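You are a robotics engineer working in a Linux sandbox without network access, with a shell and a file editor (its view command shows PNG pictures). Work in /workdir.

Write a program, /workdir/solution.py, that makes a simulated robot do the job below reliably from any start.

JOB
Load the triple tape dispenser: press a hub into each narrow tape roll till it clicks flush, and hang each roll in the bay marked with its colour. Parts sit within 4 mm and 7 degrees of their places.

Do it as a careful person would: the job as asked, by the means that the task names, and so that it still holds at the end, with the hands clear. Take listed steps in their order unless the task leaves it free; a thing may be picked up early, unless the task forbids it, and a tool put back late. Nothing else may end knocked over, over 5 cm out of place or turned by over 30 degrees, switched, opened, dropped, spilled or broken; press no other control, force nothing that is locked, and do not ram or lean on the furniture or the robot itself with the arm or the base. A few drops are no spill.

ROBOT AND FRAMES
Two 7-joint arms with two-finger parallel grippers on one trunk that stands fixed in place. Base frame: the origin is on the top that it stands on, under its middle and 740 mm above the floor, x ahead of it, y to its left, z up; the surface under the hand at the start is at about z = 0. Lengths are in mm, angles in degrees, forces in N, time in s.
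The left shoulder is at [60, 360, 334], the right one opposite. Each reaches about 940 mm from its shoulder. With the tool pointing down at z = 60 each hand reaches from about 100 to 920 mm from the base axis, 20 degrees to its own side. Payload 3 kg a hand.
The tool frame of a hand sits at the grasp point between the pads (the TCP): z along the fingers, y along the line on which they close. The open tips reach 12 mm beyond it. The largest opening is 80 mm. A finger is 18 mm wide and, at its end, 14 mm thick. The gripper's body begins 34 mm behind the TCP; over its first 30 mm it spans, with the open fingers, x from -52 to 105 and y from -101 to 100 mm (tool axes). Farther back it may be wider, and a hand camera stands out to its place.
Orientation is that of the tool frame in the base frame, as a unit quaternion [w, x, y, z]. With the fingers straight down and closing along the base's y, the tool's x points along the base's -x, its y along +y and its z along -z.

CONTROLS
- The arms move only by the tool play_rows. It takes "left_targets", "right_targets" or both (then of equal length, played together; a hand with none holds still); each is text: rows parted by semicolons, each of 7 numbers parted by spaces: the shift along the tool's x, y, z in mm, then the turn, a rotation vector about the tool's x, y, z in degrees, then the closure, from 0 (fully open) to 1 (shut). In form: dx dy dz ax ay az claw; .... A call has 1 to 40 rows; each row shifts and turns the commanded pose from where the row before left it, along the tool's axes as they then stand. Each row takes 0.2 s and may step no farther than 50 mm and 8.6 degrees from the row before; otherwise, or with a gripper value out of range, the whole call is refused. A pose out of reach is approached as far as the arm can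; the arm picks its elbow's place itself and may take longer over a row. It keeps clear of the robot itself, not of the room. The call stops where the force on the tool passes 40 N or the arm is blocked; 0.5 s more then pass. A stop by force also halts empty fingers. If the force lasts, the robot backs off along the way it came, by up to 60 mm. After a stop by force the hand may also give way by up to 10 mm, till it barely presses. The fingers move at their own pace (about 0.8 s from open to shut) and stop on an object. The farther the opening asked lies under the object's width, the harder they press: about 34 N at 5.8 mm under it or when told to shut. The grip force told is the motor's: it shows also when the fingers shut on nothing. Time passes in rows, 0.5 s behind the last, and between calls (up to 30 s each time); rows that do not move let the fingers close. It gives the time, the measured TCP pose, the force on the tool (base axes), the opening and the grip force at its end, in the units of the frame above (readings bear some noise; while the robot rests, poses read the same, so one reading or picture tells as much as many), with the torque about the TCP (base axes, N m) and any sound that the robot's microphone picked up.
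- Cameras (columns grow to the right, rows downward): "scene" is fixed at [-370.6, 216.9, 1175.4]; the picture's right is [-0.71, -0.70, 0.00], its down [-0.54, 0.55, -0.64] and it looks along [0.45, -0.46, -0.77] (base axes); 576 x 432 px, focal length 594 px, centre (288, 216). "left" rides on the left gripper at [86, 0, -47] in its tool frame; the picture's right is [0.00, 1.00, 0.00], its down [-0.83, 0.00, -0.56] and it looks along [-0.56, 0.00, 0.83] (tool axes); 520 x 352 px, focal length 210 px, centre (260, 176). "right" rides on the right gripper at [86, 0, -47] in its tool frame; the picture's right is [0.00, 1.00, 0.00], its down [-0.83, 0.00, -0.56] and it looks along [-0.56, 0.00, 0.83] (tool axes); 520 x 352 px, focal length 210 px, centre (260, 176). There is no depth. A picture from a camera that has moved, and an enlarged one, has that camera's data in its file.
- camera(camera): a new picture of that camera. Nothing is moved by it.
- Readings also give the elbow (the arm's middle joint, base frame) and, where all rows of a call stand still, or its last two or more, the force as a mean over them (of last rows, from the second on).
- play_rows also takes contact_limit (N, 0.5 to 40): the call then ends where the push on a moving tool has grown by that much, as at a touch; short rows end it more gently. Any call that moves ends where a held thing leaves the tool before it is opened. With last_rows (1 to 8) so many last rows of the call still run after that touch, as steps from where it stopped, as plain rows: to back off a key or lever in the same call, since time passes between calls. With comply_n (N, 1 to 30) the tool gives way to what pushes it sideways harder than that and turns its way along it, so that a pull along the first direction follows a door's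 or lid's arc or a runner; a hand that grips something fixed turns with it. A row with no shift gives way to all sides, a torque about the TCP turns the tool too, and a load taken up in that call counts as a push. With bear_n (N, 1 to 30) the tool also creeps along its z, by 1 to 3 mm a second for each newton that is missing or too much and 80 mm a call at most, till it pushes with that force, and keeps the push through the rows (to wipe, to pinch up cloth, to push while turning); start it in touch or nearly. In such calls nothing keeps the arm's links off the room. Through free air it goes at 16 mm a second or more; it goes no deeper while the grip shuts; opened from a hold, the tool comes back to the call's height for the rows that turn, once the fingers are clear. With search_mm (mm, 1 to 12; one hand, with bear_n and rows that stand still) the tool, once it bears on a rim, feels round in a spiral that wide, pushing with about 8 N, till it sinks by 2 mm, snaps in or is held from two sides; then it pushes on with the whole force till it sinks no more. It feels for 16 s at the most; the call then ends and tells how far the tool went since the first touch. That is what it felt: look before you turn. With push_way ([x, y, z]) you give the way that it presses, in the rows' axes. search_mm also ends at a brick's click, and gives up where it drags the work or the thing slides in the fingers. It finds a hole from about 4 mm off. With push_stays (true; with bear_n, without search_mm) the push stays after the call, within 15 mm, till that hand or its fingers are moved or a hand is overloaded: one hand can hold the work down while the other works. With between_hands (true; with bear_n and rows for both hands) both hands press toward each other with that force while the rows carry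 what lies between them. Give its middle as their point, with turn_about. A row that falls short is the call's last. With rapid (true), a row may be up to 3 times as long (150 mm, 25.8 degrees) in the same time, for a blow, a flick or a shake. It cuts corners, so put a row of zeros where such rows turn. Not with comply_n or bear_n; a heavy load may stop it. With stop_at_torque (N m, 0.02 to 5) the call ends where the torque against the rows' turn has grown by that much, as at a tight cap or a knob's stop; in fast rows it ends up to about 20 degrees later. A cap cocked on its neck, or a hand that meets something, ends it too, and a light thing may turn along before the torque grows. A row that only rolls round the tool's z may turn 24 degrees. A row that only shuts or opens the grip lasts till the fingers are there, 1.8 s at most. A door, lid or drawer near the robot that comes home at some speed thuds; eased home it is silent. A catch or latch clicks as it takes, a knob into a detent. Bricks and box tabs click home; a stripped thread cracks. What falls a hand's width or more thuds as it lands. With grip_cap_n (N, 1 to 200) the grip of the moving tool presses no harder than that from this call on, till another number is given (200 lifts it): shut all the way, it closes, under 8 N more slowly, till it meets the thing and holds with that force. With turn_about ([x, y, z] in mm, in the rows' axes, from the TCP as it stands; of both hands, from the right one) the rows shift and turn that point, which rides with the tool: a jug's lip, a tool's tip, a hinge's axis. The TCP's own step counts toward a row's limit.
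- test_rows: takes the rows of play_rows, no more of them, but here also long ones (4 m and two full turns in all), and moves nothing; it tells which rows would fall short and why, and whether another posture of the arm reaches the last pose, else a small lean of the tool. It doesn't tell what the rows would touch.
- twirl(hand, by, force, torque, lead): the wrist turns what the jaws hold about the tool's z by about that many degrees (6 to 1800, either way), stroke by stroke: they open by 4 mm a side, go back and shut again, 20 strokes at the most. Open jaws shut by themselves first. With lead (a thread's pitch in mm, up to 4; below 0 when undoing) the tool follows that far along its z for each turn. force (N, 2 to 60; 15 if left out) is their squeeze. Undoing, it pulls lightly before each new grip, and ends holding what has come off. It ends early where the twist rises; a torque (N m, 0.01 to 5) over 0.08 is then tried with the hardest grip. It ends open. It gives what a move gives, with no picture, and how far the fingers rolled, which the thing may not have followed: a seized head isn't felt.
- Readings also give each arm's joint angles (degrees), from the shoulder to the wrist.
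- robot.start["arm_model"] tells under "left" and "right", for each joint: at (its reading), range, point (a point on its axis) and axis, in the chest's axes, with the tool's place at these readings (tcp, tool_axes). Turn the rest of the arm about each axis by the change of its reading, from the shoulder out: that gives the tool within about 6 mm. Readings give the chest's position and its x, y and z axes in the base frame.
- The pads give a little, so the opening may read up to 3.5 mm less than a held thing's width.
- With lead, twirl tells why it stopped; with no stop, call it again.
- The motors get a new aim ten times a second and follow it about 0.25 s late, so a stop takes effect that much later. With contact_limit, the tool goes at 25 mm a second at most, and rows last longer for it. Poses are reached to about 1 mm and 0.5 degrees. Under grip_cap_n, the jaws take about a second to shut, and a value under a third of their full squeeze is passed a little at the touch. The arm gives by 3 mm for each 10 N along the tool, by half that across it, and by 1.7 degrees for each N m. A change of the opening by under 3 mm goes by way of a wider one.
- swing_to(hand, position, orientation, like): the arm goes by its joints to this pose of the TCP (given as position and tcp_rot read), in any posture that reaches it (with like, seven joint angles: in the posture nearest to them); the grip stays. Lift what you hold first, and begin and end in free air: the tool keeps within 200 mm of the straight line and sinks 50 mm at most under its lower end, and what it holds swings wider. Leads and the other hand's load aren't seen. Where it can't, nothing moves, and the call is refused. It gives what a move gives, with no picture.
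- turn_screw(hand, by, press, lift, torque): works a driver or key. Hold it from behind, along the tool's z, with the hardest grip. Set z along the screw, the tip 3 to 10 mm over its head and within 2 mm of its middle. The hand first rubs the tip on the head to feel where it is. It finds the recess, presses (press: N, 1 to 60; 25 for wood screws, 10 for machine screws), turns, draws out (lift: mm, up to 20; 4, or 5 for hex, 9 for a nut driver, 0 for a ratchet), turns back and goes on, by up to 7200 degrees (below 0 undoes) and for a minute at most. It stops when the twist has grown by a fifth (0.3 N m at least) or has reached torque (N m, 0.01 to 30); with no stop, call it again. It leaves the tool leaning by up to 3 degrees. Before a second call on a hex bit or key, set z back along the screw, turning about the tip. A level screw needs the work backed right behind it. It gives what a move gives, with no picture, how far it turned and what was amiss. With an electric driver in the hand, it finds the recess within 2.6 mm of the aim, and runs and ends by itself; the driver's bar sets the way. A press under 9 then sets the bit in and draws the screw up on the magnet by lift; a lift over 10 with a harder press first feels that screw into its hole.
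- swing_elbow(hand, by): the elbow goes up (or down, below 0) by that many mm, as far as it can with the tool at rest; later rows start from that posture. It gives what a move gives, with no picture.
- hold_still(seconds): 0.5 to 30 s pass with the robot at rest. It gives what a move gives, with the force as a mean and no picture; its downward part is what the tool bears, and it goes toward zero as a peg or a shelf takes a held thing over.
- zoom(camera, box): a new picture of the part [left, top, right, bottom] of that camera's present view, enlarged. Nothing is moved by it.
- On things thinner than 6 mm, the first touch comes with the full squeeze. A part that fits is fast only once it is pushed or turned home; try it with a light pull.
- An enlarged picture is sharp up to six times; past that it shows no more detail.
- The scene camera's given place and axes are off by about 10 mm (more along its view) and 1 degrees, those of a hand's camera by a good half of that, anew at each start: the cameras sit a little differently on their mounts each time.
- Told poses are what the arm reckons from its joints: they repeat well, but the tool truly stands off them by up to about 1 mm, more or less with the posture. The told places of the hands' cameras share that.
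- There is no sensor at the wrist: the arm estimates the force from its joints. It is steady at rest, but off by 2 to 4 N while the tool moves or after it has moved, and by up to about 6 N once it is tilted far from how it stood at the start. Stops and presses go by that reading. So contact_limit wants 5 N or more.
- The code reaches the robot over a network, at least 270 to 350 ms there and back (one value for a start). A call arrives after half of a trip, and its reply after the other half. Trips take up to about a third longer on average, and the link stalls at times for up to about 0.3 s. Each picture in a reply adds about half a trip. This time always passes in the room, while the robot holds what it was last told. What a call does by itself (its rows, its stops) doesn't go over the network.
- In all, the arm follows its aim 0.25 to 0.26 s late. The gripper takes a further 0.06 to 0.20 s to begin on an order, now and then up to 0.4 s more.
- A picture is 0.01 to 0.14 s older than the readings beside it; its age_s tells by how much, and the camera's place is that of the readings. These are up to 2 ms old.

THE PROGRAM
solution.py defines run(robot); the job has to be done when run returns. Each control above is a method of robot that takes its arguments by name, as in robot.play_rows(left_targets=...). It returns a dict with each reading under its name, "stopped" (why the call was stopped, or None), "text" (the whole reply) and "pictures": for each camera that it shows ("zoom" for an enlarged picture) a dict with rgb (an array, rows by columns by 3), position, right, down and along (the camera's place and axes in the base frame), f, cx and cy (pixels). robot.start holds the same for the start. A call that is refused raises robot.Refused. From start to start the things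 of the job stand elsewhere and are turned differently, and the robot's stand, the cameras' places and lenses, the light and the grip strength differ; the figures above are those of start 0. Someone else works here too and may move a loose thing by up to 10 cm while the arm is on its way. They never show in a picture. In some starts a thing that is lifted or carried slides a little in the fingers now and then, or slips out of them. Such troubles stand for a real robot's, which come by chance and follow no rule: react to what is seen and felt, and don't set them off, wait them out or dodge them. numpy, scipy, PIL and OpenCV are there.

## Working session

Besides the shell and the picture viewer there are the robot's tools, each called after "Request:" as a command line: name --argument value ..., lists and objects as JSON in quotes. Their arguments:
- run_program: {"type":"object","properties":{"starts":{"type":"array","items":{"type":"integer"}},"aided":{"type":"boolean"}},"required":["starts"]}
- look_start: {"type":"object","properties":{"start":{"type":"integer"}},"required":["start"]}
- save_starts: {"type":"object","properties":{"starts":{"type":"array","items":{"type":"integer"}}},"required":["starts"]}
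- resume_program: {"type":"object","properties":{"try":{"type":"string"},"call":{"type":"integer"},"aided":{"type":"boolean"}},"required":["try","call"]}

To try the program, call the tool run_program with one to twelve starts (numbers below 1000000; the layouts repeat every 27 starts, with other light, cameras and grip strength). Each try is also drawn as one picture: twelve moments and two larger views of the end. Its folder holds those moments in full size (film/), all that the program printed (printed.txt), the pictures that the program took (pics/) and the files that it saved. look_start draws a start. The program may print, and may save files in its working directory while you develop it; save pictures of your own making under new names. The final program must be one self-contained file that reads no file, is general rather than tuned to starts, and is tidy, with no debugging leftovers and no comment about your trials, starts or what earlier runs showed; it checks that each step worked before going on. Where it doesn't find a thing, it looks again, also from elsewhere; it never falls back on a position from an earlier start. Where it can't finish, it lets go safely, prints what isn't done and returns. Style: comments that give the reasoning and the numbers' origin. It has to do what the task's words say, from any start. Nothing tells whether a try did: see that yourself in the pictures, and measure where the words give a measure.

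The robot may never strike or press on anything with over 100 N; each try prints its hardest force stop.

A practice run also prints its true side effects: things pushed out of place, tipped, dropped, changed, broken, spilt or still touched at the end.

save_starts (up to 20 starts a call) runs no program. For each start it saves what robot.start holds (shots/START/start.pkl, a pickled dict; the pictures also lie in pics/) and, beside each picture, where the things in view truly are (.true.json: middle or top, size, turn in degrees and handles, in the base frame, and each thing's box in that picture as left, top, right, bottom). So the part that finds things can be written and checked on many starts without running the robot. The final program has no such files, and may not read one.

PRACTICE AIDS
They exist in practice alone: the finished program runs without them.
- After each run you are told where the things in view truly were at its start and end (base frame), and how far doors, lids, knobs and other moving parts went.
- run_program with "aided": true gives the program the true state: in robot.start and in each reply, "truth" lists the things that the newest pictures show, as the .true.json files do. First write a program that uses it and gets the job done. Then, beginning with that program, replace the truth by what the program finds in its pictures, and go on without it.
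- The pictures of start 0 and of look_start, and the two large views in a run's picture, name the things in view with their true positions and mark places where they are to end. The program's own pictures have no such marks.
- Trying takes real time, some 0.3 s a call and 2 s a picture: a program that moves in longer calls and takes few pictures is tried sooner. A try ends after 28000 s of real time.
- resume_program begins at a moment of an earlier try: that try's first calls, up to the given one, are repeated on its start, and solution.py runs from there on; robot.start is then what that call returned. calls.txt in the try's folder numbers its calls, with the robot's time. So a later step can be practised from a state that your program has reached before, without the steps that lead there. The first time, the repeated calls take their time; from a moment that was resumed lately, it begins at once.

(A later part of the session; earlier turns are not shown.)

```bash
cd /workdir && cat src/d_bench.py
```

```text
# --------------------------------------------------------------------------------- the bench

class Part:
    """A roll (with its colour) or a hub, where it was last seen."""

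    def __init__(self, pose, colour=None):
        self.pose, self.colour = pose, colour
        self.name = f"the {colour} roll" if colour else "a hub"
        self.radius = ROLL_R if colour else HUB_R
        self.outline = roll_outline(colour) if colour else hub_outline
        self.set_aside = False


BACK_WALL = 748.0  # its x; the bench ends 15 short of it
TURNS = [Pose(R=face @ rot(turn * Z)) for face in (np.eye(3), DOWN) for turn in range(0, 360, 10)]


def parts_in(view):
    rolls = [Part(pose, colour) for colour in BAY_X if (pose := lying_roll(view, colour))]
    return rolls + [Part(pose) for pose in standing_hubs(view)]


class Bench:
    """What is known of the bench, and where the right hand has room on it."""

    def __init__(self):
        self.dispenser = self.board = self.leaflet = None
        self.middle = None              # the work place's y: the dispenser's, when first seen
        self.rolls, self.hubs = {}, []  # the hubs are those that are not in a roll
        # The colours that have a hub in them, and those of them whose hub has snapped home.
        self.filled, self.pressed = set(), set()
        self.lean = self.turn = 0  # of the hand and the wrist, where there is a choice
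        self.slack = 0             # how much of the hulls' margin a hold may use up

    def parts(self, but=()):
        return [part for part in (*self.rolls.values(), *self.hubs) if part not in but]

    def add(self, part):
        """Notes a part that was seen, unless it is known already. A hub may be in a roll."""
        if part.colour:
            self.rolls.setdefault(part.colour, part)
            self.rolls = {c: self.rolls[c] for c in BAY_X if c in self.rolls}
            return
        # Stacked parts have their middles 24 or more apart, so a nearer hub is in the roll.
        around = {c for c, roll in self.rolls.items() if norm(part.pose.p - roll.pose.p) < 18}
        self.filled |= around
        if not around and all(norm(part.pose.p - hub.pose.p) > 30 for hub in self.hubs):
            self.hubs.append(part)

    def could_lie(self, part, pose):
        """Whether a lost part can be at this pose, given what else is known."""
        # A part in a bay sinks little more than its radius into the dispenser's hull.
        return -self.gap(pose(drum_points(part.radius)), [part]) < 1.25 * part.radius and not any(
            norm(other.pose.p - pose.p) < 20 for other in self.parts(but=[part])
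            if not part.colour and not self.bare(other))

    def missing(self):
        return ([Part(None, colour) for colour in BAY_X if colour not in self.rolls]
                + [Part(None) for _ in range(3 - len(self.hubs) - len(self.filled))])

    def move_dispenser(self, pose):
        for roll in list(filter(self.hangs, self.parts())):
            roll.pose = pose @ self.dispenser.inverse() @ roll.pose
        if not self.dispenser:
            self.middle = pose.p[1]
        self.dispenser = pose

    def at_hand(self):
        """The parts that are not finished and have nothing on them."""
        return [part for part in self.parts() if not self.hangs(part) and not self.covered(part)]

    def bare(self, part):
        return part.colour is not None and part.colour not in self.filled

    def unhung(self):
        return [c for c in BAY_X if c not in self.rolls or not self.hangs(self.rolls[c])]

    def blockers(self, but=()):
        return [(part.pose, part.radius) for part in self.parts(but)]

    def bay(self, colour):
        return self.dispenser @ Pose([BAY_X[colour], SLOT_Y, AXLE_Z], frame(X, Y))

    def hangs(self, part):
        if part.colour not in self.pressed:
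            return False
        off = self.bay(part.colour).inverse() @ part.pose
        return norm(off.p) < 8 and off.tilt < 7  # with a pin out of its slot it is 12 or more off

    def seated(self, part):
        """Whether it is a roll that lies flat over a hole; the pin has 10 mm of play there."""
        off = part.pose.p - HALF * Z - self.board(HOLES)
        return part.colour is not None and part.pose.tilt < 3 and norm(off).min() < 6

    @property
    def wall(self):
        """The side wall's y at its nearest.

        The work place ends 610 or more to the right of its middle and 335 of the roll board's,
        and the robot's stand needs the room up to -550.
        """
        if not self.dispenser:
            return -550
        return min(max(self.middle - 610, self.board.p[1] - 335 if self.board else -np.inf), -550)

    def to_walls(self, points):
        return np.minimum(points[:, 1] - self.wall, BACK_WALL - points[:, 0])

    def gaps(self, points, but=()):
        """The distance from each point to anything known."""
        # The feet of both arms, as wide as the robot keeps clear of them, and its pole.
        gaps = [to_cylinder(points - [x, y, 0], radius, 340)
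                for x, y, radius in ((60, 360, 102), (60, -360, 102), (0, 0, 65))]
        for part in self.parts(but):
            local = part.pose.local(points)
            gaps += [to_cylinder(local, part.radius, HALF), to_cylinder(local, PIN_R, PIN_HALF)]
        if self.dispenser:
            gaps.append(to_dispenser(self.dispenser.local(points)))
        if self.leaflet:
            gaps.append(to_leaflet(self.leaflet.local(points)))
        return np.min([*gaps, self.to_walls(points)], axis=0)

    def gap(self, points, but=()):
        return self.gaps(points, but).min()

    def overhang(self, points):
        """How far the points reach, on average, to where other things may stand.

        Leaflets stand at the back from x = 440 on. This job's is the rightmost, and ends at most
        330 right of the middle. Another job's parts, 45 high, begin 345 left of the middle.
        """
        x, y, z = points.T
        middle = self.middle if self.dispenser else y
        end = self.leaflet.p[1] - SHEET_HALF - 10 if self.leaflet else middle - 330
        leaflets = np.minimum.reduce([x - 440 - 0.45 * z, 285 - z, y - end])
        return np.maximum(leaflets, np.minimum(y - middle - 345, 55 - z)).clip(0).mean()

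    def room(self, tool, opening, part=None):
        """The hand's least distance to anything; the fingers may touch the given part."""
        hull = tool(HAND)
        return min(self.gap(hull, [part]), hull[:, 2].min() - BOARD_Z,
                   self.gap(tool(finger_points(opening)), [part]))

    def elbow_room(self, joints):
        """The distance of the elbow's housing, which reaches 125, to the side wall."""
        return -np.inf if joints is None else chain(joints)[3].p[1] - 125 - self.wall

    def foresee(self, joints, poses):
        """How many of the poses the arm will follow at ease, and how many clear of the wall."""
        least = min(self.elbow_room(joints) - 1, 0)
        easy = len(poses)
        for count, pose in enumerate(poses):
            joints = follow(joints, pose)
            room = self.elbow_room(joints)
            if room < 15 or (joints.clip(LOWEST, HIGHEST) != joints).any():
                easy = min(easy, count)
            if room < least:
                return easy, count
        return easy, len(poses)

    def best_hold(self, place, grip, part):
        """The best tool pose that has the part at this place in this grip, and its cost.

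        Rolls and hubs are round and alike on both faces, so the hand is free to turn about
        their axle and to come from either side.
        """
        best = (np.inf, None)
        for turn in TURNS:
            tool = place @ turn @ grip.pose.inverse()
            out = way_out(tool, grip)
            joints = posture(tool) if tool.axis[2] < -0.5 and out[2] > -0.2 else None
            if joints is None or abs(joints[4]) > 70:
                continue
            # The costs also favour an untwisted forearm and an elbow short of its stop. With the
            # wrist straight and its last joint near a stop, the whole arm would swing round.
            cost = (0.4 * abs(tool.tilt - self.lean) + 0.03 * abs(joints[6] - self.turn)
                    + 0.1 * abs(joints[4]) + 0.5 * max(0, joints[3] - 162)
                    + max(0, abs(joints[6] + 45) - 125) * (abs(joints[5]) < 12)
                    + 5 * self.overhang(tool(HAND)))
            if cost > best[0]:
                continue
            poses = [tool, above(tool)] + ([above(tool, up=out)] if out[2] < 0.9 else [])
            elbow = min(self.elbow_room(posture(pose)) for pose in poses)
            if elbow < 10:
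                continue
            room = min(self.room(pose, grip.opening, part) + self.slack * (pose is tool)
                       for pose in poses)
            cost += 0.12 * max(0, 18 - room) ** 2 + max(0, 45 - elbow)
            if room > 3 and cost < best[0]:  # parts and poses are good to about 1 mm each
                best = (cost, tool)
        return best

    def free(self, spot, part, margin=4):
        """Whether the part could lie at the spot."""
        return self.gap(spot + 0.9 * drum_points(part.radius), [part]) > margin and all(
            apart(other.pose.p, spot) > part.radius + other.radius + margin
            for other in self.parts(but=[part]) if other.pose.tilt < 45)

    def covered(self, part):
        """Whether another part lies on it or in it."""
        return any(apart(other.pose.p, part.pose.p) < part.radius + other.radius - 12
                   and other.pose.p[2] > part.pose.p[2] + (-5 if part.colour else 5)
                   for other in self.parts(but=[part]) if other.pose.tilt < 60)

    def spare_spot(self, part):
        """The nearest empty place on the bench where the arm can take the part at any lean."""
        def cost(spot):  # in easy reach, off the holes, and with room for the gripper's body
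            return (apart(spot, part.pose.p) + 10 * max(0, abs(apart(spot, SHOULDER) - 450) - 110)
                    + 20 * max(0, ROLL_R + part.radius + 15 - apart(spot, holes).min())
                    + 3 * max(0, 110 - self.gap(spot[None] + 90 * Z, [part]))
                    + sum(1000 * (not self.free(spot, part, margin)) for margin in (5, 20, 45)))

        holes = self.board(HOLES)
        ys = self.middle + np.arange(-440, 281, 30)
        return min(grid(range(170, 381, 30), ys, [0]), key=cost)

    def spare_places(self, part):
        """Places at a spare spot, with their costs. It stands only if it cannot be laid flat."""
        spot = self.spare_spot(part)
        places = {Pose(spot + part.radius * Z, frame(axle, Z)): 100 for axle in spokes(8)[:4]}
        return {Pose(spot + (HALF if self.bare(part) else PIN_HALF) * Z): 0, **places}

    def within_reach(self, tool, elbow=30):
        """The pose, moved out from the arm's foot as far as the arm needs to take it."""
        outward = unit((tool.p - SHOULDER) * [1, 1, 0])
        for extra in np.arange(0, 540 - apart(tool.p, SHOULDER), 10):
            pose = tool + extra * outward
            if self.elbow_room(posture(pose)) > elbow and apart(pose(HAND), SHOULDER).min() > 104:
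                return pose
        return tool

    def way(self, start, goal, opening, part, grip, lowest=0, elbow=30):
        """The lowest clear way round the arm's foot; a part that slips has not far to fall."""
        def load(tool):
            return (tool @ grip.pose)(drum_points(part.radius)) if part else tool.p[None]

        def room(tool):
            over = self.overhang(np.r_[tool(HAND), load(tool)])
            return min(self.room(tool, opening, part), self.gap(load(tool), [part]),
                       load(tool)[:, 2].min() - BOARD_Z, 25) - 10 * over

        def cleared(tool):  # a part leaves and enters the dispenser straight up and down
            sunk = self.dispenser and to_dispenser(self.dispenser.local(load(tool))).min() < 8
            return cleared(tool + 10 * Z) if sunk else tool

        def straight(tool):
            return from_polar(to_polar(tool) * [1, 1, 1, 1, 0, 0])

        first, last = cleared(start), cleared(goal)
        needed = min(room(first), room(last), 22) - 2
        if apart(start.p, goal.p) > 170:  # rise first, in case something is moved into the way
            lowest = max(lowest, goal.p[2] - 60)
        best = (-np.inf, None)
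        for height in (z for z in (0, 110, 160, 200, 260, 330) if z >= lowest):
            tops = [end + max(0, height - end.p[2]) * Z for end in (first, last)]
            one, other = self.within_reach(tops[0], elbow), self.within_reach(tops[1])
            # A leaning hand sweeps wide as it turns, so it may straighten up aloft or as it rises.
            for middle in ([one, other], [one, straight(one), straight(other), other],
                           [self.within_reach(straight(top), elbow) for top in tops]):
                poses = map(self.within_reach, through([start, first, *middle, last, goal])[:-1])
                poses = through([start, *poses, goal])
                least = min(room(cleared(pose) if min(apart(pose.p, [start.p, goal.p])) < 1
                                 else pose) for pose in poses)
                if least > needed:
                    return poses
                if least - height / 100 > best[0]:
                    best = (least - height / 100, poses)
        return best[1]


def relate_readings(views):
    """How the told TCP, which moves go by, follows from the camera's told pose.

    Gives their steady offset of about 1 mm in the base frame, and the tool's pose in the
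    camera's frame. Turning the hand between the views tells the two apart.
    """
    terms = np.concatenate([np.c_[-np.eye(3), view.told.R] for view in views])
    gaps = np.concatenate([view.tool.p - view.told.p for view in views])
    offset, place = np.linalg.lstsq(terms, gaps, rcond=None)[0].reshape(2, 3)
    axes = Rotation.from_matrix([view.told.R.T @ view.tool.R for view in views]).mean()
    return offset, Pose(place, axes.as_matrix())


# A mark (with its colour) or the end of a hub's pin, as one view shows it.
Sight = collections.namedtuple("Sight", "view pixel height colour")


def landmarks(view):
    if dispenser := dispenser_in(view):
        for colour, x in BAY_X.items():
            yield Sight(view, view.pixel(dispenser([x, MARK_Y, MARK_Z])), MARK_Z, colour)
    for hub in standing_hubs(view):
        hub, support = fit([view], hub, pin_outline, FLAT, (2, 1.5))
        if support > 0.8:
            yield Sight(view, view.pixel(hub(PIN_HALF * Z)), PIN_TOP, None)


def calibrate(views):
    """Finds how the camera sits on its mount, from marks and pins seen from several sides."""
    readings = relate_readings(views)

    def corrected(mount):
        for view in views:
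            view.correct(mount, *readings)
        return views

    def sights_with(mount):
        return [sight for view in corrected(mount) for sight in landmarks(view)]

    def spot(sight):
        return sight.view.ground(sight.pixel, sight.height)

    def misses(x):
        corrected(x[:6])
        # A mount is off by about 5 mm, twice that along the view, and by 0.6 degrees.
        errors = [x[:3] / [5, 5, 10], x[3:6] / 0.6]
        for point, group in zip(x[6:].reshape(-1, 3), groups):
            # A pin's height is the less sure one, as a hub may stand on the bench or on a board.
            errors.append([(point[2] - group[0].height) / (0.3 if group[0].colour else 3)])
            # A fitted outline gives its middle to about a quarter of a pixel.
            errors += [(sight.view.pixel(point) - sight.pixel) / 0.25 for sight in group]
        return np.concatenate(errors)

    # Landmarks are known by their size, so the search begins at the range that shows the most.
    mount = max((np.r_[along * Z, 0 * Z] for along in (0, -16, 16, -32, 32)),
                key=lambda mount: len(sights_with(mount)))
    for tolerance, loss in ((45, "soft_l1"), (8, "cauchy")):
        sights = sights_with(mount)
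        groups = [group for colour in (*BAY_X, None)
                  for group in clusters([s for s in sights if s.colour == colour], spot, tolerance)
                  if len(group) > 1]
        if sum(map(len, groups)) < 9:
            raise Setback("too few marks and pins were seen to calibrate the camera")
        x = least_squares(misses, np.r_[mount, *(spot(group[0]) for group in groups)],
                          loss=loss, f_scale=2).x
        mount = x[:6]
    if (abs(misses(x)) > 3).mean() > 0.15 or max(map(len, groups)) < 4:
        raise Setback("the views do not agree on how the camera sits")
    return (mount, *readings)


def clusters(items, place, tolerance):
    groups = []
    for item in items:
        for group in groups:
            if apart(np.mean([place(member) for member in group], axis=0), place(item)) < tolerance:
                group.append(item)
                break
        else:
            groups.append([item])
    return groups


def settle(views, part, guess):
    """A part's pose from several views; level or upright at its resting height if that fits."""
    pose, support = fit(views, guess, part.outline, FREE, (10, 6, 4, 2.5, 1.5))
    if views[0].dispenser and to_dispenser(views[0].dispenser.local(pose.p)) < 0:
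        return pose, support
    # It rests on the bench or a board: on a face, on its pin's end or on its edge. A hub lies on
    # its face only where a hole takes the pin.
    if pose.tilt < 4:
        heights = [PIN_HALF, BOARD_Z + HALF, BOARD_Z + PIN_HALF] + ([HALF] if part.colour else [])
        axes, freedom = frame(Z, X), FLAT
    elif pose.tilt > 86:
        heights = [part.radius, BOARD_Z + part.radius]
        axes, freedom = frame(pose.axis * [1, 1, 0], Z), ON_EDGE
    else:
        return pose, support
    height = min(heights, key=lambda z: abs(z - pose.p[2]))
    if abs(height - max(pose.p[2], min(heights))) > 4.5:  # it lies on something else
        return pose, support
    resting = Pose(views[0].ground(views[0].pixel(pose.p), height), axes)
    return fit(views, resting, part.outline, freedom, (3, 2, 1.5))
```

```bash
cd /workdir && cat src/e_job.py
```

```text
# ----------------------------------------------------------------------------------- the job

# The left arm goes by way of LEFT_VIA to wait high over its own side, with its elbow up.
LEFT_VIA = Pose([350, 250, 550], down(180))
LEFT_PARK, LEFT_PARK_JOINTS = Pose([328, 172, 895], down(145, -65)), [35, -45, 0, 100, 0, 60, 0]
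# Where the bench is looked at from: x, and y from the middle. Each view spans 600 by 900.
SURVEY = [(330, -270), (340, 60), (300, 260), (190, -240), (185, 200), (410, -400), (380, -90),
          (520, -440), (550, -370)]
SWING_Z = 150.0  # the hand may sink while the arm changes its posture
MOST_STEPS = 80  # an undisturbed job takes 13
MOST_SETBACKS = 9  # in a row
MOST_ASIDES = 10  # moves that only make room


class Job:
    def __init__(self, robot):
        self.robot = robot
        self.arm, self.left = Arm(robot, "right"), Arm(robot, "left")
        self.bench = Bench()
        self.calibration = None
        self.view = None              # the latest picture
        self.held = self.grip = None  # what the hand holds, and how
        self.asides = 0

    # Moving and looking

    def travel(self, goal):
        """Goes to the goal. The elbow drifts sideways on the way, which costs reach and may bring
        it to the wall; before it does, it is set upright where there is air under the hand."""
        arm, bench = self.arm, self.bench
        trip = (arm.pose, goal, arm.opening, self.held, self.grip)
        poses = bench.way(*trip)
        if bench.foresee(arm.joints, poses)[0] < len(poses):
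            poses = bench.way(*trip, lowest=SWING_Z, elbow=80)  # the drift takes up to 50
        upright = False
        while poses:
            count, clear = bench.foresee(arm.joints, poses)
            if count < len(poses):
                halts = [i for i, pose in enumerate([arm.pose, *poses])
                         if pose.p[2] > SWING_Z and (i or not upright)] or [len(poses)]
                count = max((i for i in halts if i <= count), default=halts[0])
            if count > clear:
                raise Setback("the elbow would touch the wall")
            if count:
                arm.go(*poses[:count])
            poses, upright = poses[count:], True
            if poses and (joints := posture(arm.pose)) is not None:
                with contextlib.suppress(self.robot.Refused):
                    arm.swing(arm.pose, joints)

    def look(self):
        picture = self.robot.camera(camera="right")["pictures"]["right"]
        self.view = View(picture, self.arm.pose, self.arm.opening)
        if self.calibration:
            self.view.correct(*self.calibration)
        return self.view

    def look_over(self, x, y, z=320.0, turn=None, pitch=30.0):
        """A picture from above (x, y). At a pitch of 30 the camera looks straight down."""
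        out = np.array([x, y, SHOULDER[2]]) - SHOULDER
        short = max(0, norm(out) - 560)  # this far the arm reaches at that height and pitch
        if turn is None:  # where the arm falls short, the picture's long side points outward
            turn = 80 if short else 0
        tool = Pose([x, y, z] - short * unit(out), down(bearing(out) + 180 - turn, pitch))
        if self.bench.to_walls(tool(HAND)).min() < 40:  # the pitch leans the wrist outward
            tool = tool @ Pose(R=rot(-pitch * Y))
        self.travel(self.bench.within_reach(tool))
        if not self.held:
            self.arm.jaws(80)
        return self.look()

    def look_at(self, points, near):
        """A picture that shows the points, from a pose as close to the given one as will do."""
        def cost(tool):  # reach, room and a steep, full view weigh far more than a detour
            view = self.view.moved(tool, self.arm.opening).past(self.load(tool))
            slant = 1 - unit(view.eye.p - points)[:, 2].min()
            room = self.bench.room(tool, view.opening, self.held)
            return (600 * (1 - view.shows(points).mean()) + 1000 * max(0, slant - 0.25)
                    + 0.3 * norm(tool.p - near.p) + 100 * self.bench.overhang(tool(HAND))
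                    + 30 * max(0, 15 - room) + 1000 * (self.bench.elbow_room(posture(tool)) < 30))

        # With its side of the hand lowered, the camera would look too far along the bench.
        near = near @ Pose(R=rot(max(0, -10 - to_polar(near)[5]) * Y))
        shifts = [0 * Z, *50 * spokes(8), *100 * spokes(8), *150 * spokes(8)]
        self.travel(min((self.bench.within_reach(near + shift) for shift in shifts), key=cost))
        return self.look()

    def load(self, tool):
        return [(tool @ self.grip.pose, self.held.radius)] if self.held else []

    def view_of(self, part, view):
        """The view, less what the hand's load and the other things hide of this part."""
        return view.past(self.bench.blockers(but=[part, self.held]) + self.load(view.tool),
                         self.bench.dispenser)

    def begin(self, shift):
        """Clears the bench of the left arm, and calibrates the right hand's camera."""
        if self.left.pose.p[2] < 800:
            for arm in (self.left, self.arm):  # first up, clear of the leaflets
                arm.go(arm.pose + max(0, 340 - arm.pose.p[2]) * Z)
            self.left.go(LEFT_VIA)
            self.left.swing(LEFT_PARK, LEFT_PARK_JOINTS)
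        views = [self.look_over(330 + shift, -40), self.look_over(430, -310 + shift)]
        for view in views:  # new tries also allow for a camera that is far off along its view
            view.eye = view.told @ Pose(shift * Z)
        things = [hub.p for view in views for hub in standing_hubs(view)]
        for pose in filter(None, map(dispenser_in, views)):
            self.bench.move_dispenser(pose)
            things.append(pose(MARK_Y * Y))
        if not things:
            raise Setback("neither a hub nor the dispenser is in sight")
        # Turn the wrist over the one where the arm is most at ease.
        x, y, _ = min(things, key=lambda p: abs(apart(p, SHOULDER) - 420) + abs(p[0] - 280))
        views += [self.look_over(x + shift, y, 200, turn, 0) for turn in (80, -5, -90, -175)]
        self.calibration = calibrate(views)
        return views

    # Finding the things

    def survey(self, views=(), shift=0):
        """Finds all the things anew, from more and more places till none is missing."""
        seen, earlier = {view: parts_in(view) for view in views}, self.bench.parts()
        if self.bench.pressed:  # the bays show best from straight above
            view = self.look_over(*self.bench.bay("green").p[:2] + shift)
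            seen[view] = parts_in(view)
        for count, (x, y) in enumerate(SURVEY):
            view = self.look_over(x + shift, (self.bench.middle or 0) + y + shift)
            seen[view] = parts_in(view)
            if count and not (missing := self.gather(seen, earlier, thorough=count > 1)):
                if views:  # the new views widen the calibration's base
                    self.calibration = calibrate(list(seen))
                return
        raise Setback(f"not found: {', '.join(missing)}")

    def gather(self, seen, earlier, thorough):
        """Merges the sightings of the views into the bench; tells what is missing."""
        bench, views = self.bench, list(seen)
        if not any(map(self.locate_dispenser, reversed(views))):
            # A fallen part may hide its marks; its body then has to show where it last stood.
            if not bench.dispenser or any(dispenser_has_moved(v, bench.dispenser) for v in views):
                return ["the dispenser"]
        bench.leaflet = leaflet_behind(views, bench.dispenser) or bench.leaflet
        sights = [(view, part) for view in reversed(views) for part in seen[view]]
        bench.rolls, bench.hubs = {}, []
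        for colour in (*BAY_X, None):
            if colour in bench.filled and (pose := self.hanging(colour, views)):
                bench.rolls[colour] = Part(pose, colour)
            groups = clusters([s for s in sights if s[1].colour == colour],
                              lambda sight: sight[1].pose.p, 15)
            for group in sorted(groups, key=len, reverse=True):
                part = group[0][1]
                part.pose, support = settle([view for view, _ in group], part, part.pose)
                if len(group) > 1 and support > 0.55:
                    bench.add(part)
        for part in bench.missing() if thorough else []:
            part.pose = self.search(part, views)
            if part.pose:
                bench.add(part)
        for part in earlier:  # one that another has fallen on cannot be seen, but is still there
            if bench.covered(part) and part.colour in [lost.colour for lost in bench.missing()]:
                bench.add(part)
        board = roll_board([view.past(bench.blockers()) for view in views])
        bench.board = board or bench.board
        return [part.name for part in bench.missing()] + ([] if board else ["the roll board"])

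    def search(self, part, views):
        """The pose of a part that may be anywhere and any way up, or None."""
        def ours(points):  # the other job has black parts too, from 480 left of the middle on
            return points[..., 1] < bench.middle + 420

        def vacant(points):
            return (bench.gaps(points, but=[part]) > 3) & ours(points)

        bench, best = self.bench, (None, 0.42)
        for middle in colour_clouds(views, part.colour or "dark", vacant):
            steep = sorted((view for view in views if view.shows(middle)),
                           key=lambda view: -unit(view.eye.p - middle)[2])[:3]
            if not steep:
                continue
            steep = [self.view_of(part, view) for view in steep]
            guess = any_pose(steep, part.colour or "dark", middle)
            pose, support = settle(steep, part, guess)
            for tip in 22 * spokes(6):  # shadows make the first guess at the tilt unsure
                if 0.42 < support < 0.7:
                    other = settle(steep, part, guess @ Pose(R=rot(tip)))
                    pose, support = other if other[1] > support + 0.1 else (pose, support)
            support -= 0.1 * (len(steep) < 2)  # one view leaves the range unsure
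            # An outline that lies behind a known part has only borrowed that part's edges.
            rim = pose(drum_points(part.radius))
            in_sight = max(view.past(view.blockers).shows(rim).mean() for view in steep) > 0.35
            if support > best[1] and in_sight and ours(pose.p) and bench.could_lie(part, pose):
                best = (pose, support)
        return best[0]

    def hanging(self, colour, views):
        """The pose of this roll if it stands in its bay."""
        views = [view.past([], self.bench.dispenser) for view in views]
        pose, support = fit(views, self.bench.bay(colour), roll_outline(colour),
                            np.array([0.5, 0.5, 2, 0.3, 0.3, 0]), (4, 2.5, 1.5))
        rim = pose(drum_points(ROLL_R - 2) * [1, 1, 0.75])  # beside the print
        coloured = max(share_of(view, colour, rim) for view in views)
        # An empty bay's walls give edges too, so the colour has to be there as well.
        return pose if support > 0.45 and coloured > 0.5 else None

    def locate_dispenser(self, view):
        """Updates the dispenser's pose; tells whether the view shows it."""
        view = view.past(self.load(view.tool))
        if pose := dispenser_in(view):
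            mark = pose([0, MARK_Y, MARK_Z])
            guess = pose + (view.ground(view.pixel(mark), MARK_Z) - mark)
            self.bench.move_dispenser(fit([view], guess, marks_outline, FLAT_TURN, (3, 1.5))[0])
        return pose is not None

    def seek_dispenser(self):
        x, y, _ = self.bench.dispenser(MARK_Y * Y)
        if not any(self.locate_dispenser(self.look_over(min(x + dx, 440), y + dy))
                   for dx, dy in ((30, 0), (110, 110), (0, -130), (-60, 130))):
            raise Setback("the dispenser's marks are not in sight")

    def find(self, part, near):
        """Looks at a part from close by and updates its pose. Gives the view."""
        bench = self.bench
        rim, dispenser = part.pose(drum_points(part.radius + 8)), bench.dispenser
        whole = self.look_at(rim, near)
        if dispenser_has_moved(whole, dispenser):
            self.seek_dispenser()
            if apart(dispenser.p, bench.dispenser.p) > 8:
                raise Moved("the dispenser has been moved")
            whole = self.look_at(rim, near)
        view = self.view_of(part, whole)
        pose, support = settle([view], part, part.pose)
        if support < 0.5:
            pose = next((seen.pose for seen in parts_in(whole) if seen.colour == part.colour
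                         and bench.gap(seen.pose.p[None], [part]) > 0), None)
            if pose:
                pose = settle([view], part, pose)[0]
            else:
                pose = self.search(part, [whole, self.look_at(rim, near + 90 * Z)])
            if pose is None or apart(pose.p, part.pose.p) > 130:
                raise Setback(f"{part.name} is no longer where it was")
        shift, part.pose = apart(pose.p, part.pose.p), pose
        if shift > 8 or bench.hangs(part):
            raise Moved(f"{part.name} has moved")
        return view

    # Taking and putting down

    def hold_for(self, place, grip, part):
        """The hold for a planned step, which may use up the 3 mm that the plan left spare."""
        for shift in (0 * Z, 3 * Z, *3 * spokes(8)):
            if tool := self.bench.best_hold(place + shift, grip, part)[1]:
                return tool + -shift
        raise Moved(f"there is no room for the hand with {part.name}")

    def grasp(self, part, grip):
        """Shuts the fingers on a part, after two looks at it from close by."""
        arm = self.arm
        arm.jaws(grip.opening)
        views = [self.find(part, above(self.hold_for(part.pose, grip, part), 100))]
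        tool = self.hold_for(part.pose, grip, part)
        self.travel(above(tool, up=way_out(tool, grip)))
        # A second, slanted view gives height and tilt, and shows that the part is still there.
        views.append(self.view_of(part, self.look()))
        pose, _ = settle(views, part, part.pose)
        if fit(views[1:], pose, part.outline, FREE / 50, (2, 1.5))[1] < 0.4:
            raise Moved(f"{part.name} has moved")
        part.pose = turned_like(pose, tool @ grip.pose)
        tool = part.pose @ grip.pose.inverse()
        if arm.feel(tool + 30 * way_out(tool, grip), tool) > 4:
            raise Setback(f"the fingers met something on the way to {part.name}")
        arm.sounds.clear()
        arm.jaws(0)
        if not arm.holds(grip.width):
            raise Setback(f"the fingers missed {part.name}")
        self.held, self.grip = part, grip._replace(pose=arm.pose.inverse() @ part.pose)

    def take(self, part, grip):
        self.grasp(part, grip)
        self.arm.go(self.arm.pose + 30 * Z, above(self.arm.pose), step=15)

    def check_grip(self, view):
        """Measures how the held part sits now; it can slide and pivot between the pads."""
        part, guess = self.held, self.grip.pose
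        if not self.arm.holds(self.grip.width):
            raise Setback(f"{part.name} has slipped out of the hand")
        # The pads set it square to them, and it stays so.
        closing = np.round(abs(guess.R[1]))
        square = frame(guess.axis * (Y if closing[2] else X + Z), guess.R[:, 0])
        guess = Pose(R=square @ guess.R.T) @ guess
        freedom = np.r_[10 - 8 * closing, 0.5 + 10 * closing]
        pose, support = None, 0.0
        for slide in (0 * Z, 8 * Z, 8 * X, -8 * X):
            other = fit([view], view.tool @ (guess + slide), part.outline, freedom,
                        (14, 8, 5, 3, 2))
            if other[1] > support + 0.05:
                pose, support = other
            if support > 0.85:
                break
        if support < 0.45:
            raise Setback(f"{part.name} does not sit in the hand as it should")
        self.grip = self.grip._replace(pose=view.tool.inverse() @ pose)

    def aim(self, tool):
        """Looks at the held part again, and shifts its hold by what it has slid since."""
        place = tool @ self.grip.pose
        self.check_grip(self.look())
        return turned_like(place, tool @ self.grip.pose) @ self.grip.pose.inverse()

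    def release(self):
        arm = self.arm
        arm.jaws(self.grip.opening)
        self.held.pose, out = arm.pose @ self.grip.pose, way_out(arm.pose, self.grip)
        self.held = self.grip = None
        arm.go(arm.pose + 30 * out, above(arm.pose, up=out), step=20)

    def put(self, place):
        """Lowers the held part at this place till it touches, and lets go."""
        tool = self.hold_for(place, self.grip, self.held)
        self.travel(above(tool))
        tool = self.aim(tool)
        if self.arm.feel(tool + 25 * Z, tool) > 16:  # at a spare spot, a board may lie under it
            raise Setback(f"something is in the way of {self.held.name}")
        self.release()

    def carry(self, part, places, most=np.inf):
        """Moves a part to the best of the places, given with their costs; tells if one would do."""
        bench = self.bench
        choices = [WALL_GRIPS] if bench.bare(part) else [PIN_GRIPS, CANTED_GRIPS]
        for grips in (*choices, edge_grips(part.radius), [] if part.colour else SPAN_GRIPS):
            best = (most, None, None)
            for grip in grips:
                first = bench.best_hold(part.pose, grip, part)[0]
                for place, cost in places.items():
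                    cost += first + apart(place.p, part.pose.p) / 20
                    if cost < best[0]:
                        cost += bench.best_hold(place, grip, part)[0]
                    if cost < best[0]:
                        best = (cost, grip, place)
            if best[1]:
                self.take(part, best[1])
                self.put(best[2])
                return True
        return False

    # Pressing

    def check_seat(self, roll, grip):
        """Makes sure that the roll lies flat, and that a hole shows through its bore."""
        view = self.find(roll, above(self.hold_for(roll.pose, grip, roll), 120))
        # One view from above tells little of the tilt, so ask whether a flat roll fits it.
        level = Pose(view.ground(view.pixel(roll.pose.p), BOARD_Z + HALF))
        roll.pose, flat = fit([view], level, roll.outline, FLAT, (3, 2, 1.5))
        hole, support = fit([view], roll.pose + -HALF * Z, hole_outline, FLAT, (7, 4, 2))
        if flat < 0.55 or support < 0.4 or apart(hole.p, roll.pose.p) > 7.5:
            raise Setback(f"{roll.name} does not lie over a hole")

    def press(self, hub, roll, grip):
        """Brings the hub to the roll. Its chamfer finds the bore from 2 off."""
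        arm = self.arm
        self.take(hub, grip)
        for _ in range(3):
            self.check_seat(roll, self.grip)
            self.check_grip(self.view)
            tool = self.hold_for(roll.pose, self.grip, roll)
            self.travel(above(tool))
            tool = self.aim(tool)
            view = self.view_of(roll, self.view)
            if fit([view], roll.pose, roll.outline, FLAT / 50, (3, 2))[1] < 0.3:
                continue  # the roll is gone from under the hub
            if arm.feel(tool + 32 * Z, tool, step=3) < 14:  # on the rim it stops 20 to 24 short
                self.bench.hubs.remove(hub)
                self.bench.filled.add(roll.colour)
                return self.push_home(roll)
            arm.go(above(tool), step=15)
        raise Setback(f"the hub does not enter {roll.name}")

    def push_home(self, roll):
        """Presses the hub down till it snaps; the board stops its drum flush with the roll."""
        arm = self.arm
        for force in (14, 25):  # gently first, and well under the 40 N at which the arm stops
            arm.play([np.zeros(6)] * 8, bear_n=force, push_way=(-Z @ arm.pose.R).tolist())
            proud = (arm.pose @ self.grip.pose).p[2] - BOARD_Z - HALF
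            arm.play([np.r_[force / 4 * Z @ arm.pose.R, 0, 0, 0]])  # the arm gave 0.3 mm per N
            if arm.sounds[-1:] == ["snap"]:
                break
        self.release()
        # A hub that fell into the roll may have snapped before; it is then home, and silent.
        if arm.sounds[-1:] != ["snap"] and proud > 1:
            raise Setback(f"the hub has not snapped into {roll.name}")
        self.bench.pressed.add(roll.colour)

    # Hanging

    def hang(self, roll):
        """Lowers the held roll into its bay, with its pins in the slots."""
        arm, bench = self.arm, self.bench
        self.grip = self.grip._replace(opening=BAY_OPENING)
        for _ in range(3):
            marks = bench.dispenser(grid(range(-75, 76, 25), [MARK_Y - 18, MARK_Y + 18], [MARK_Z]))
            tool = self.hold_for(bench.bay(roll.colour), self.grip, roll)
            if not self.locate_dispenser(self.look_at(marks, above(tool, 115))):
                self.seek_dispenser()
            tool = self.hold_for(bench.bay(roll.colour), self.grip, roll)
            self.travel(tool + 110 * Z)
            tool = self.aim(tool)
            if dispenser_has_moved(self.view, bench.dispenser):
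                continue
            # At 85 up, the roll is 11 over the walls. On top of these its pins would stop 25 short.
            # It sinks the last 2 by itself, since a push on the pins can spring the hub's catch.
            if arm.feel(tool + 85 * Z, tool + 2 * Z) < 8:
                break
            arm.go(tool + 110 * Z, step=15)
        else:
            raise Setback(f"{roll.name} does not go into its bay")
        self.release()
        roll.pose = self.hanging(roll.colour, [self.look()]) or roll.pose + 25 * Z
        if arm.sounds[-1:] == ["pop"]:
            bench.pressed.discard(roll.colour)
            raise Setback(f"the hub has come loose in {roll.name}")
        if not bench.hangs(roll):
            raise Setback(f"{roll.name} does not hang in its bay")

    # Choosing the next step. Each of these tells whether it found something to do.

    def pin_costs(self, part, place=None):
        return np.array([self.bench.best_hold(place or part.pose, grip, part)[0]
                         for grip in PIN_GRIPS])

    def seat_one(self):
        """Lays a roll over a hole of the board."""
        bench = self.bench
        moves = [(roll, Pose(hole + HALF * Z))
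                 for roll in bench.at_hand() for hole in bench.board(HOLES)
                 if roll.colour not in {None, *bench.pressed} and not bench.seated(roll)
                 and bench.free(hole, roll)]
        moves.sort(key=lambda move: apart(move[0].pose.p, move[1].p))
        return any(self.pin_costs(roll, place).min() < np.inf and self.carry(roll, {place: 0})
                   for roll, place in moves)

    def press_one(self):
        bench = self.bench
        seated = list(filter(bench.seated, bench.at_hand()))
        for roll in seated:
            if roll.colour in bench.filled - bench.pressed:  # its hub sits loose
                self.grasp(roll, PIN_GRIPS[self.pin_costs(roll).argmin()])
                self.push_home(roll)
                return True
        # A hub goes in with the lean that it was taken with, so pair them to suit both ends.
        hubs = [part for part in bench.at_hand() if not part.colour]
        rolls = list(filter(bench.bare, seated))[:len(hubs)]
        costs = {part: np.minimum(self.pin_costs(part), 1000) for part in rolls + hubs}
        hubs = min(itertools.permutations(hubs, len(rolls)), key=lambda hubs: sum(
            (costs[hub] + costs[roll]).min() for hub, roll in zip(hubs, rolls)))
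        for hub, roll in zip(hubs, rolls):
            # If no lean suits both well, the hub is first moved to a spare spot instead.
            cost = costs[hub] + costs[roll]
            if cost.min() < min(costs[hub].min() + costs[roll].min() + 40, 1000):
                self.press(hub, roll, PIN_GRIPS[cost.argmin()])
                return True
        return False

    def stand_one(self):
        """Stands a pressed roll on its edge: the hand takes the pin at a lean of 45 degrees, and
        leans as far the other way. It stands 38 beside a free hole, so wholly on the board."""
        bench = self.bench
        rolls = [part for part in bench.at_hand() if part.colour in bench.pressed]
        # The roll that is easiest to get at goes first, as that makes room for the others.
        for most, roll in itertools.product((90, 150, np.inf), rolls):
            spots = [hole for hole in bench.board(HOLES) if bench.free(hole, roll)]
            spots += [bench.spare_spot(roll)] if most > 90 else []
            places = [Pose(spot + ROLL_R * Z + 38 * axle, frame(axle, Z))
                      for spot in spots for axle in spokes(16)]
            if self.carry(roll, {place: bench.best_hold(place, edge_grips(ROLL_R)[0], roll)[0]
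                                 for place in places
                                 if bench.gap(place(drum_points(ROLL_R)), [roll]) > 10}, most):
                return True
        return False

    def hang_one(self):
        """Takes a standing roll by its faces and hangs it in its bay."""
        bench = self.bench
        for roll, grip in itertools.product(bench.at_hand(), edge_grips(ROLL_R)):
            if (roll.colour in bench.pressed and roll.pose.tilt > 45
                    and bench.best_hold(roll.pose, grip, roll)[1]):
                self.take(roll, grip)
                self.hang(roll)
                return True
        return False

    def set_one_aside(self, parts):
        """Moves a part that is in the way, or hard to get at, to a spare spot."""
        for part in sorted(parts, key=lambda part: -part.pose.p[2]):
            if (self.asides < MOST_ASIDES and not part.set_aside
                    and self.carry(part, self.bench.spare_places(part))):
                part.set_aside = True
                self.asides += 1
                return True
        return False

    def step(self):
        """Does the next thing that is due. All hubs go in before a roll is hung, if they can."""
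        bench = self.bench
        waiting = [part for part in bench.at_hand()
                   if not bench.seated(part) and part.colour not in bench.pressed]
        # Where no hold has room to spare, a tight one is tried, as the hand feels its way in.
        for bench.slack in (0, 5):
            if self.seat_one() or self.press_one() or self.set_one_aside(waiting):
                return
        for bench.slack in (0, 5):
            if self.hang_one() or self.stand_one() or self.set_one_aside(bench.at_hand()):
                return
        raise Setback("the hand cannot get at the parts that are left")

    def let_go(self):
        """After a setback: puts back what is still held, or aside, and draws the hand back."""
        arm = self.arm
        arm.note(self.robot.hold_still(seconds=1.0))
        if self.held and arm.sounds[-1:] == ["pop"]:
            self.bench.pressed.discard(self.held.colour)
        if self.held and arm.holds(self.grip.width):
            for place in (self.held.pose, *self.bench.spare_places(self.held)):
                if tool := self.bench.best_hold(place, self.grip, self.held)[1]:
                    break
            else:
                return self.set_down_here()
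            self.travel(above(tool))
            arm.feel(tool + 30 * Z, tool)
            self.release()
        else:
            self.held = self.grip = None
            arm.jaws(min(80, arm.opening + 8))
            if arm.pose.p[2] < 260:
                arm.go(arm.pose + -15 * arm.pose.axis, above(arm.pose), step=20)

    def set_down_here(self):
        """The last resort for a part that cannot be taken back."""
        if self.held and self.arm.holds(self.grip.width):
            self.arm.feel(self.arm.pose + (15 - self.arm.pose.p[2]) * Z)
            self.release()


def run(robot):
    job = Job(robot)
    setbacks, known, upset = 0, False, False
    for _ in range(MOST_STEPS):
        try:
            if upset:
                job.let_go()
                upset = False
            # New tries look from other places, and come at the parts from other sides.
            shift = (0, 30, -20)[setbacks % 3]
            job.bench.lean, job.bench.turn = ((0, 0), (20, -70), (10, 60))[setbacks // 2 % 3]
            if not known:
                job.survey(() if job.calibration else job.begin(shift), shift)
                if not job.bench.unhung():
                    return
            job.step()
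            setbacks, known = 0, bool(job.bench.unhung())  # the finished job gets a last look
        except (Setback, robot.Refused) as setback:
            print(f"Setback: {setback}")
            setbacks, known, upset = setbacks + 1, isinstance(setback, Moved), True
            if setbacks == MOST_SETBACKS:
                break
    for way_to_let_go in (job.let_go, job.set_down_here):
        with contextlib.suppress(Setback, robot.Refused):
            way_to_let_go()
    print(f"Not done: no roll hangs in these bays: {', '.join(job.bench.unhung())}")
```

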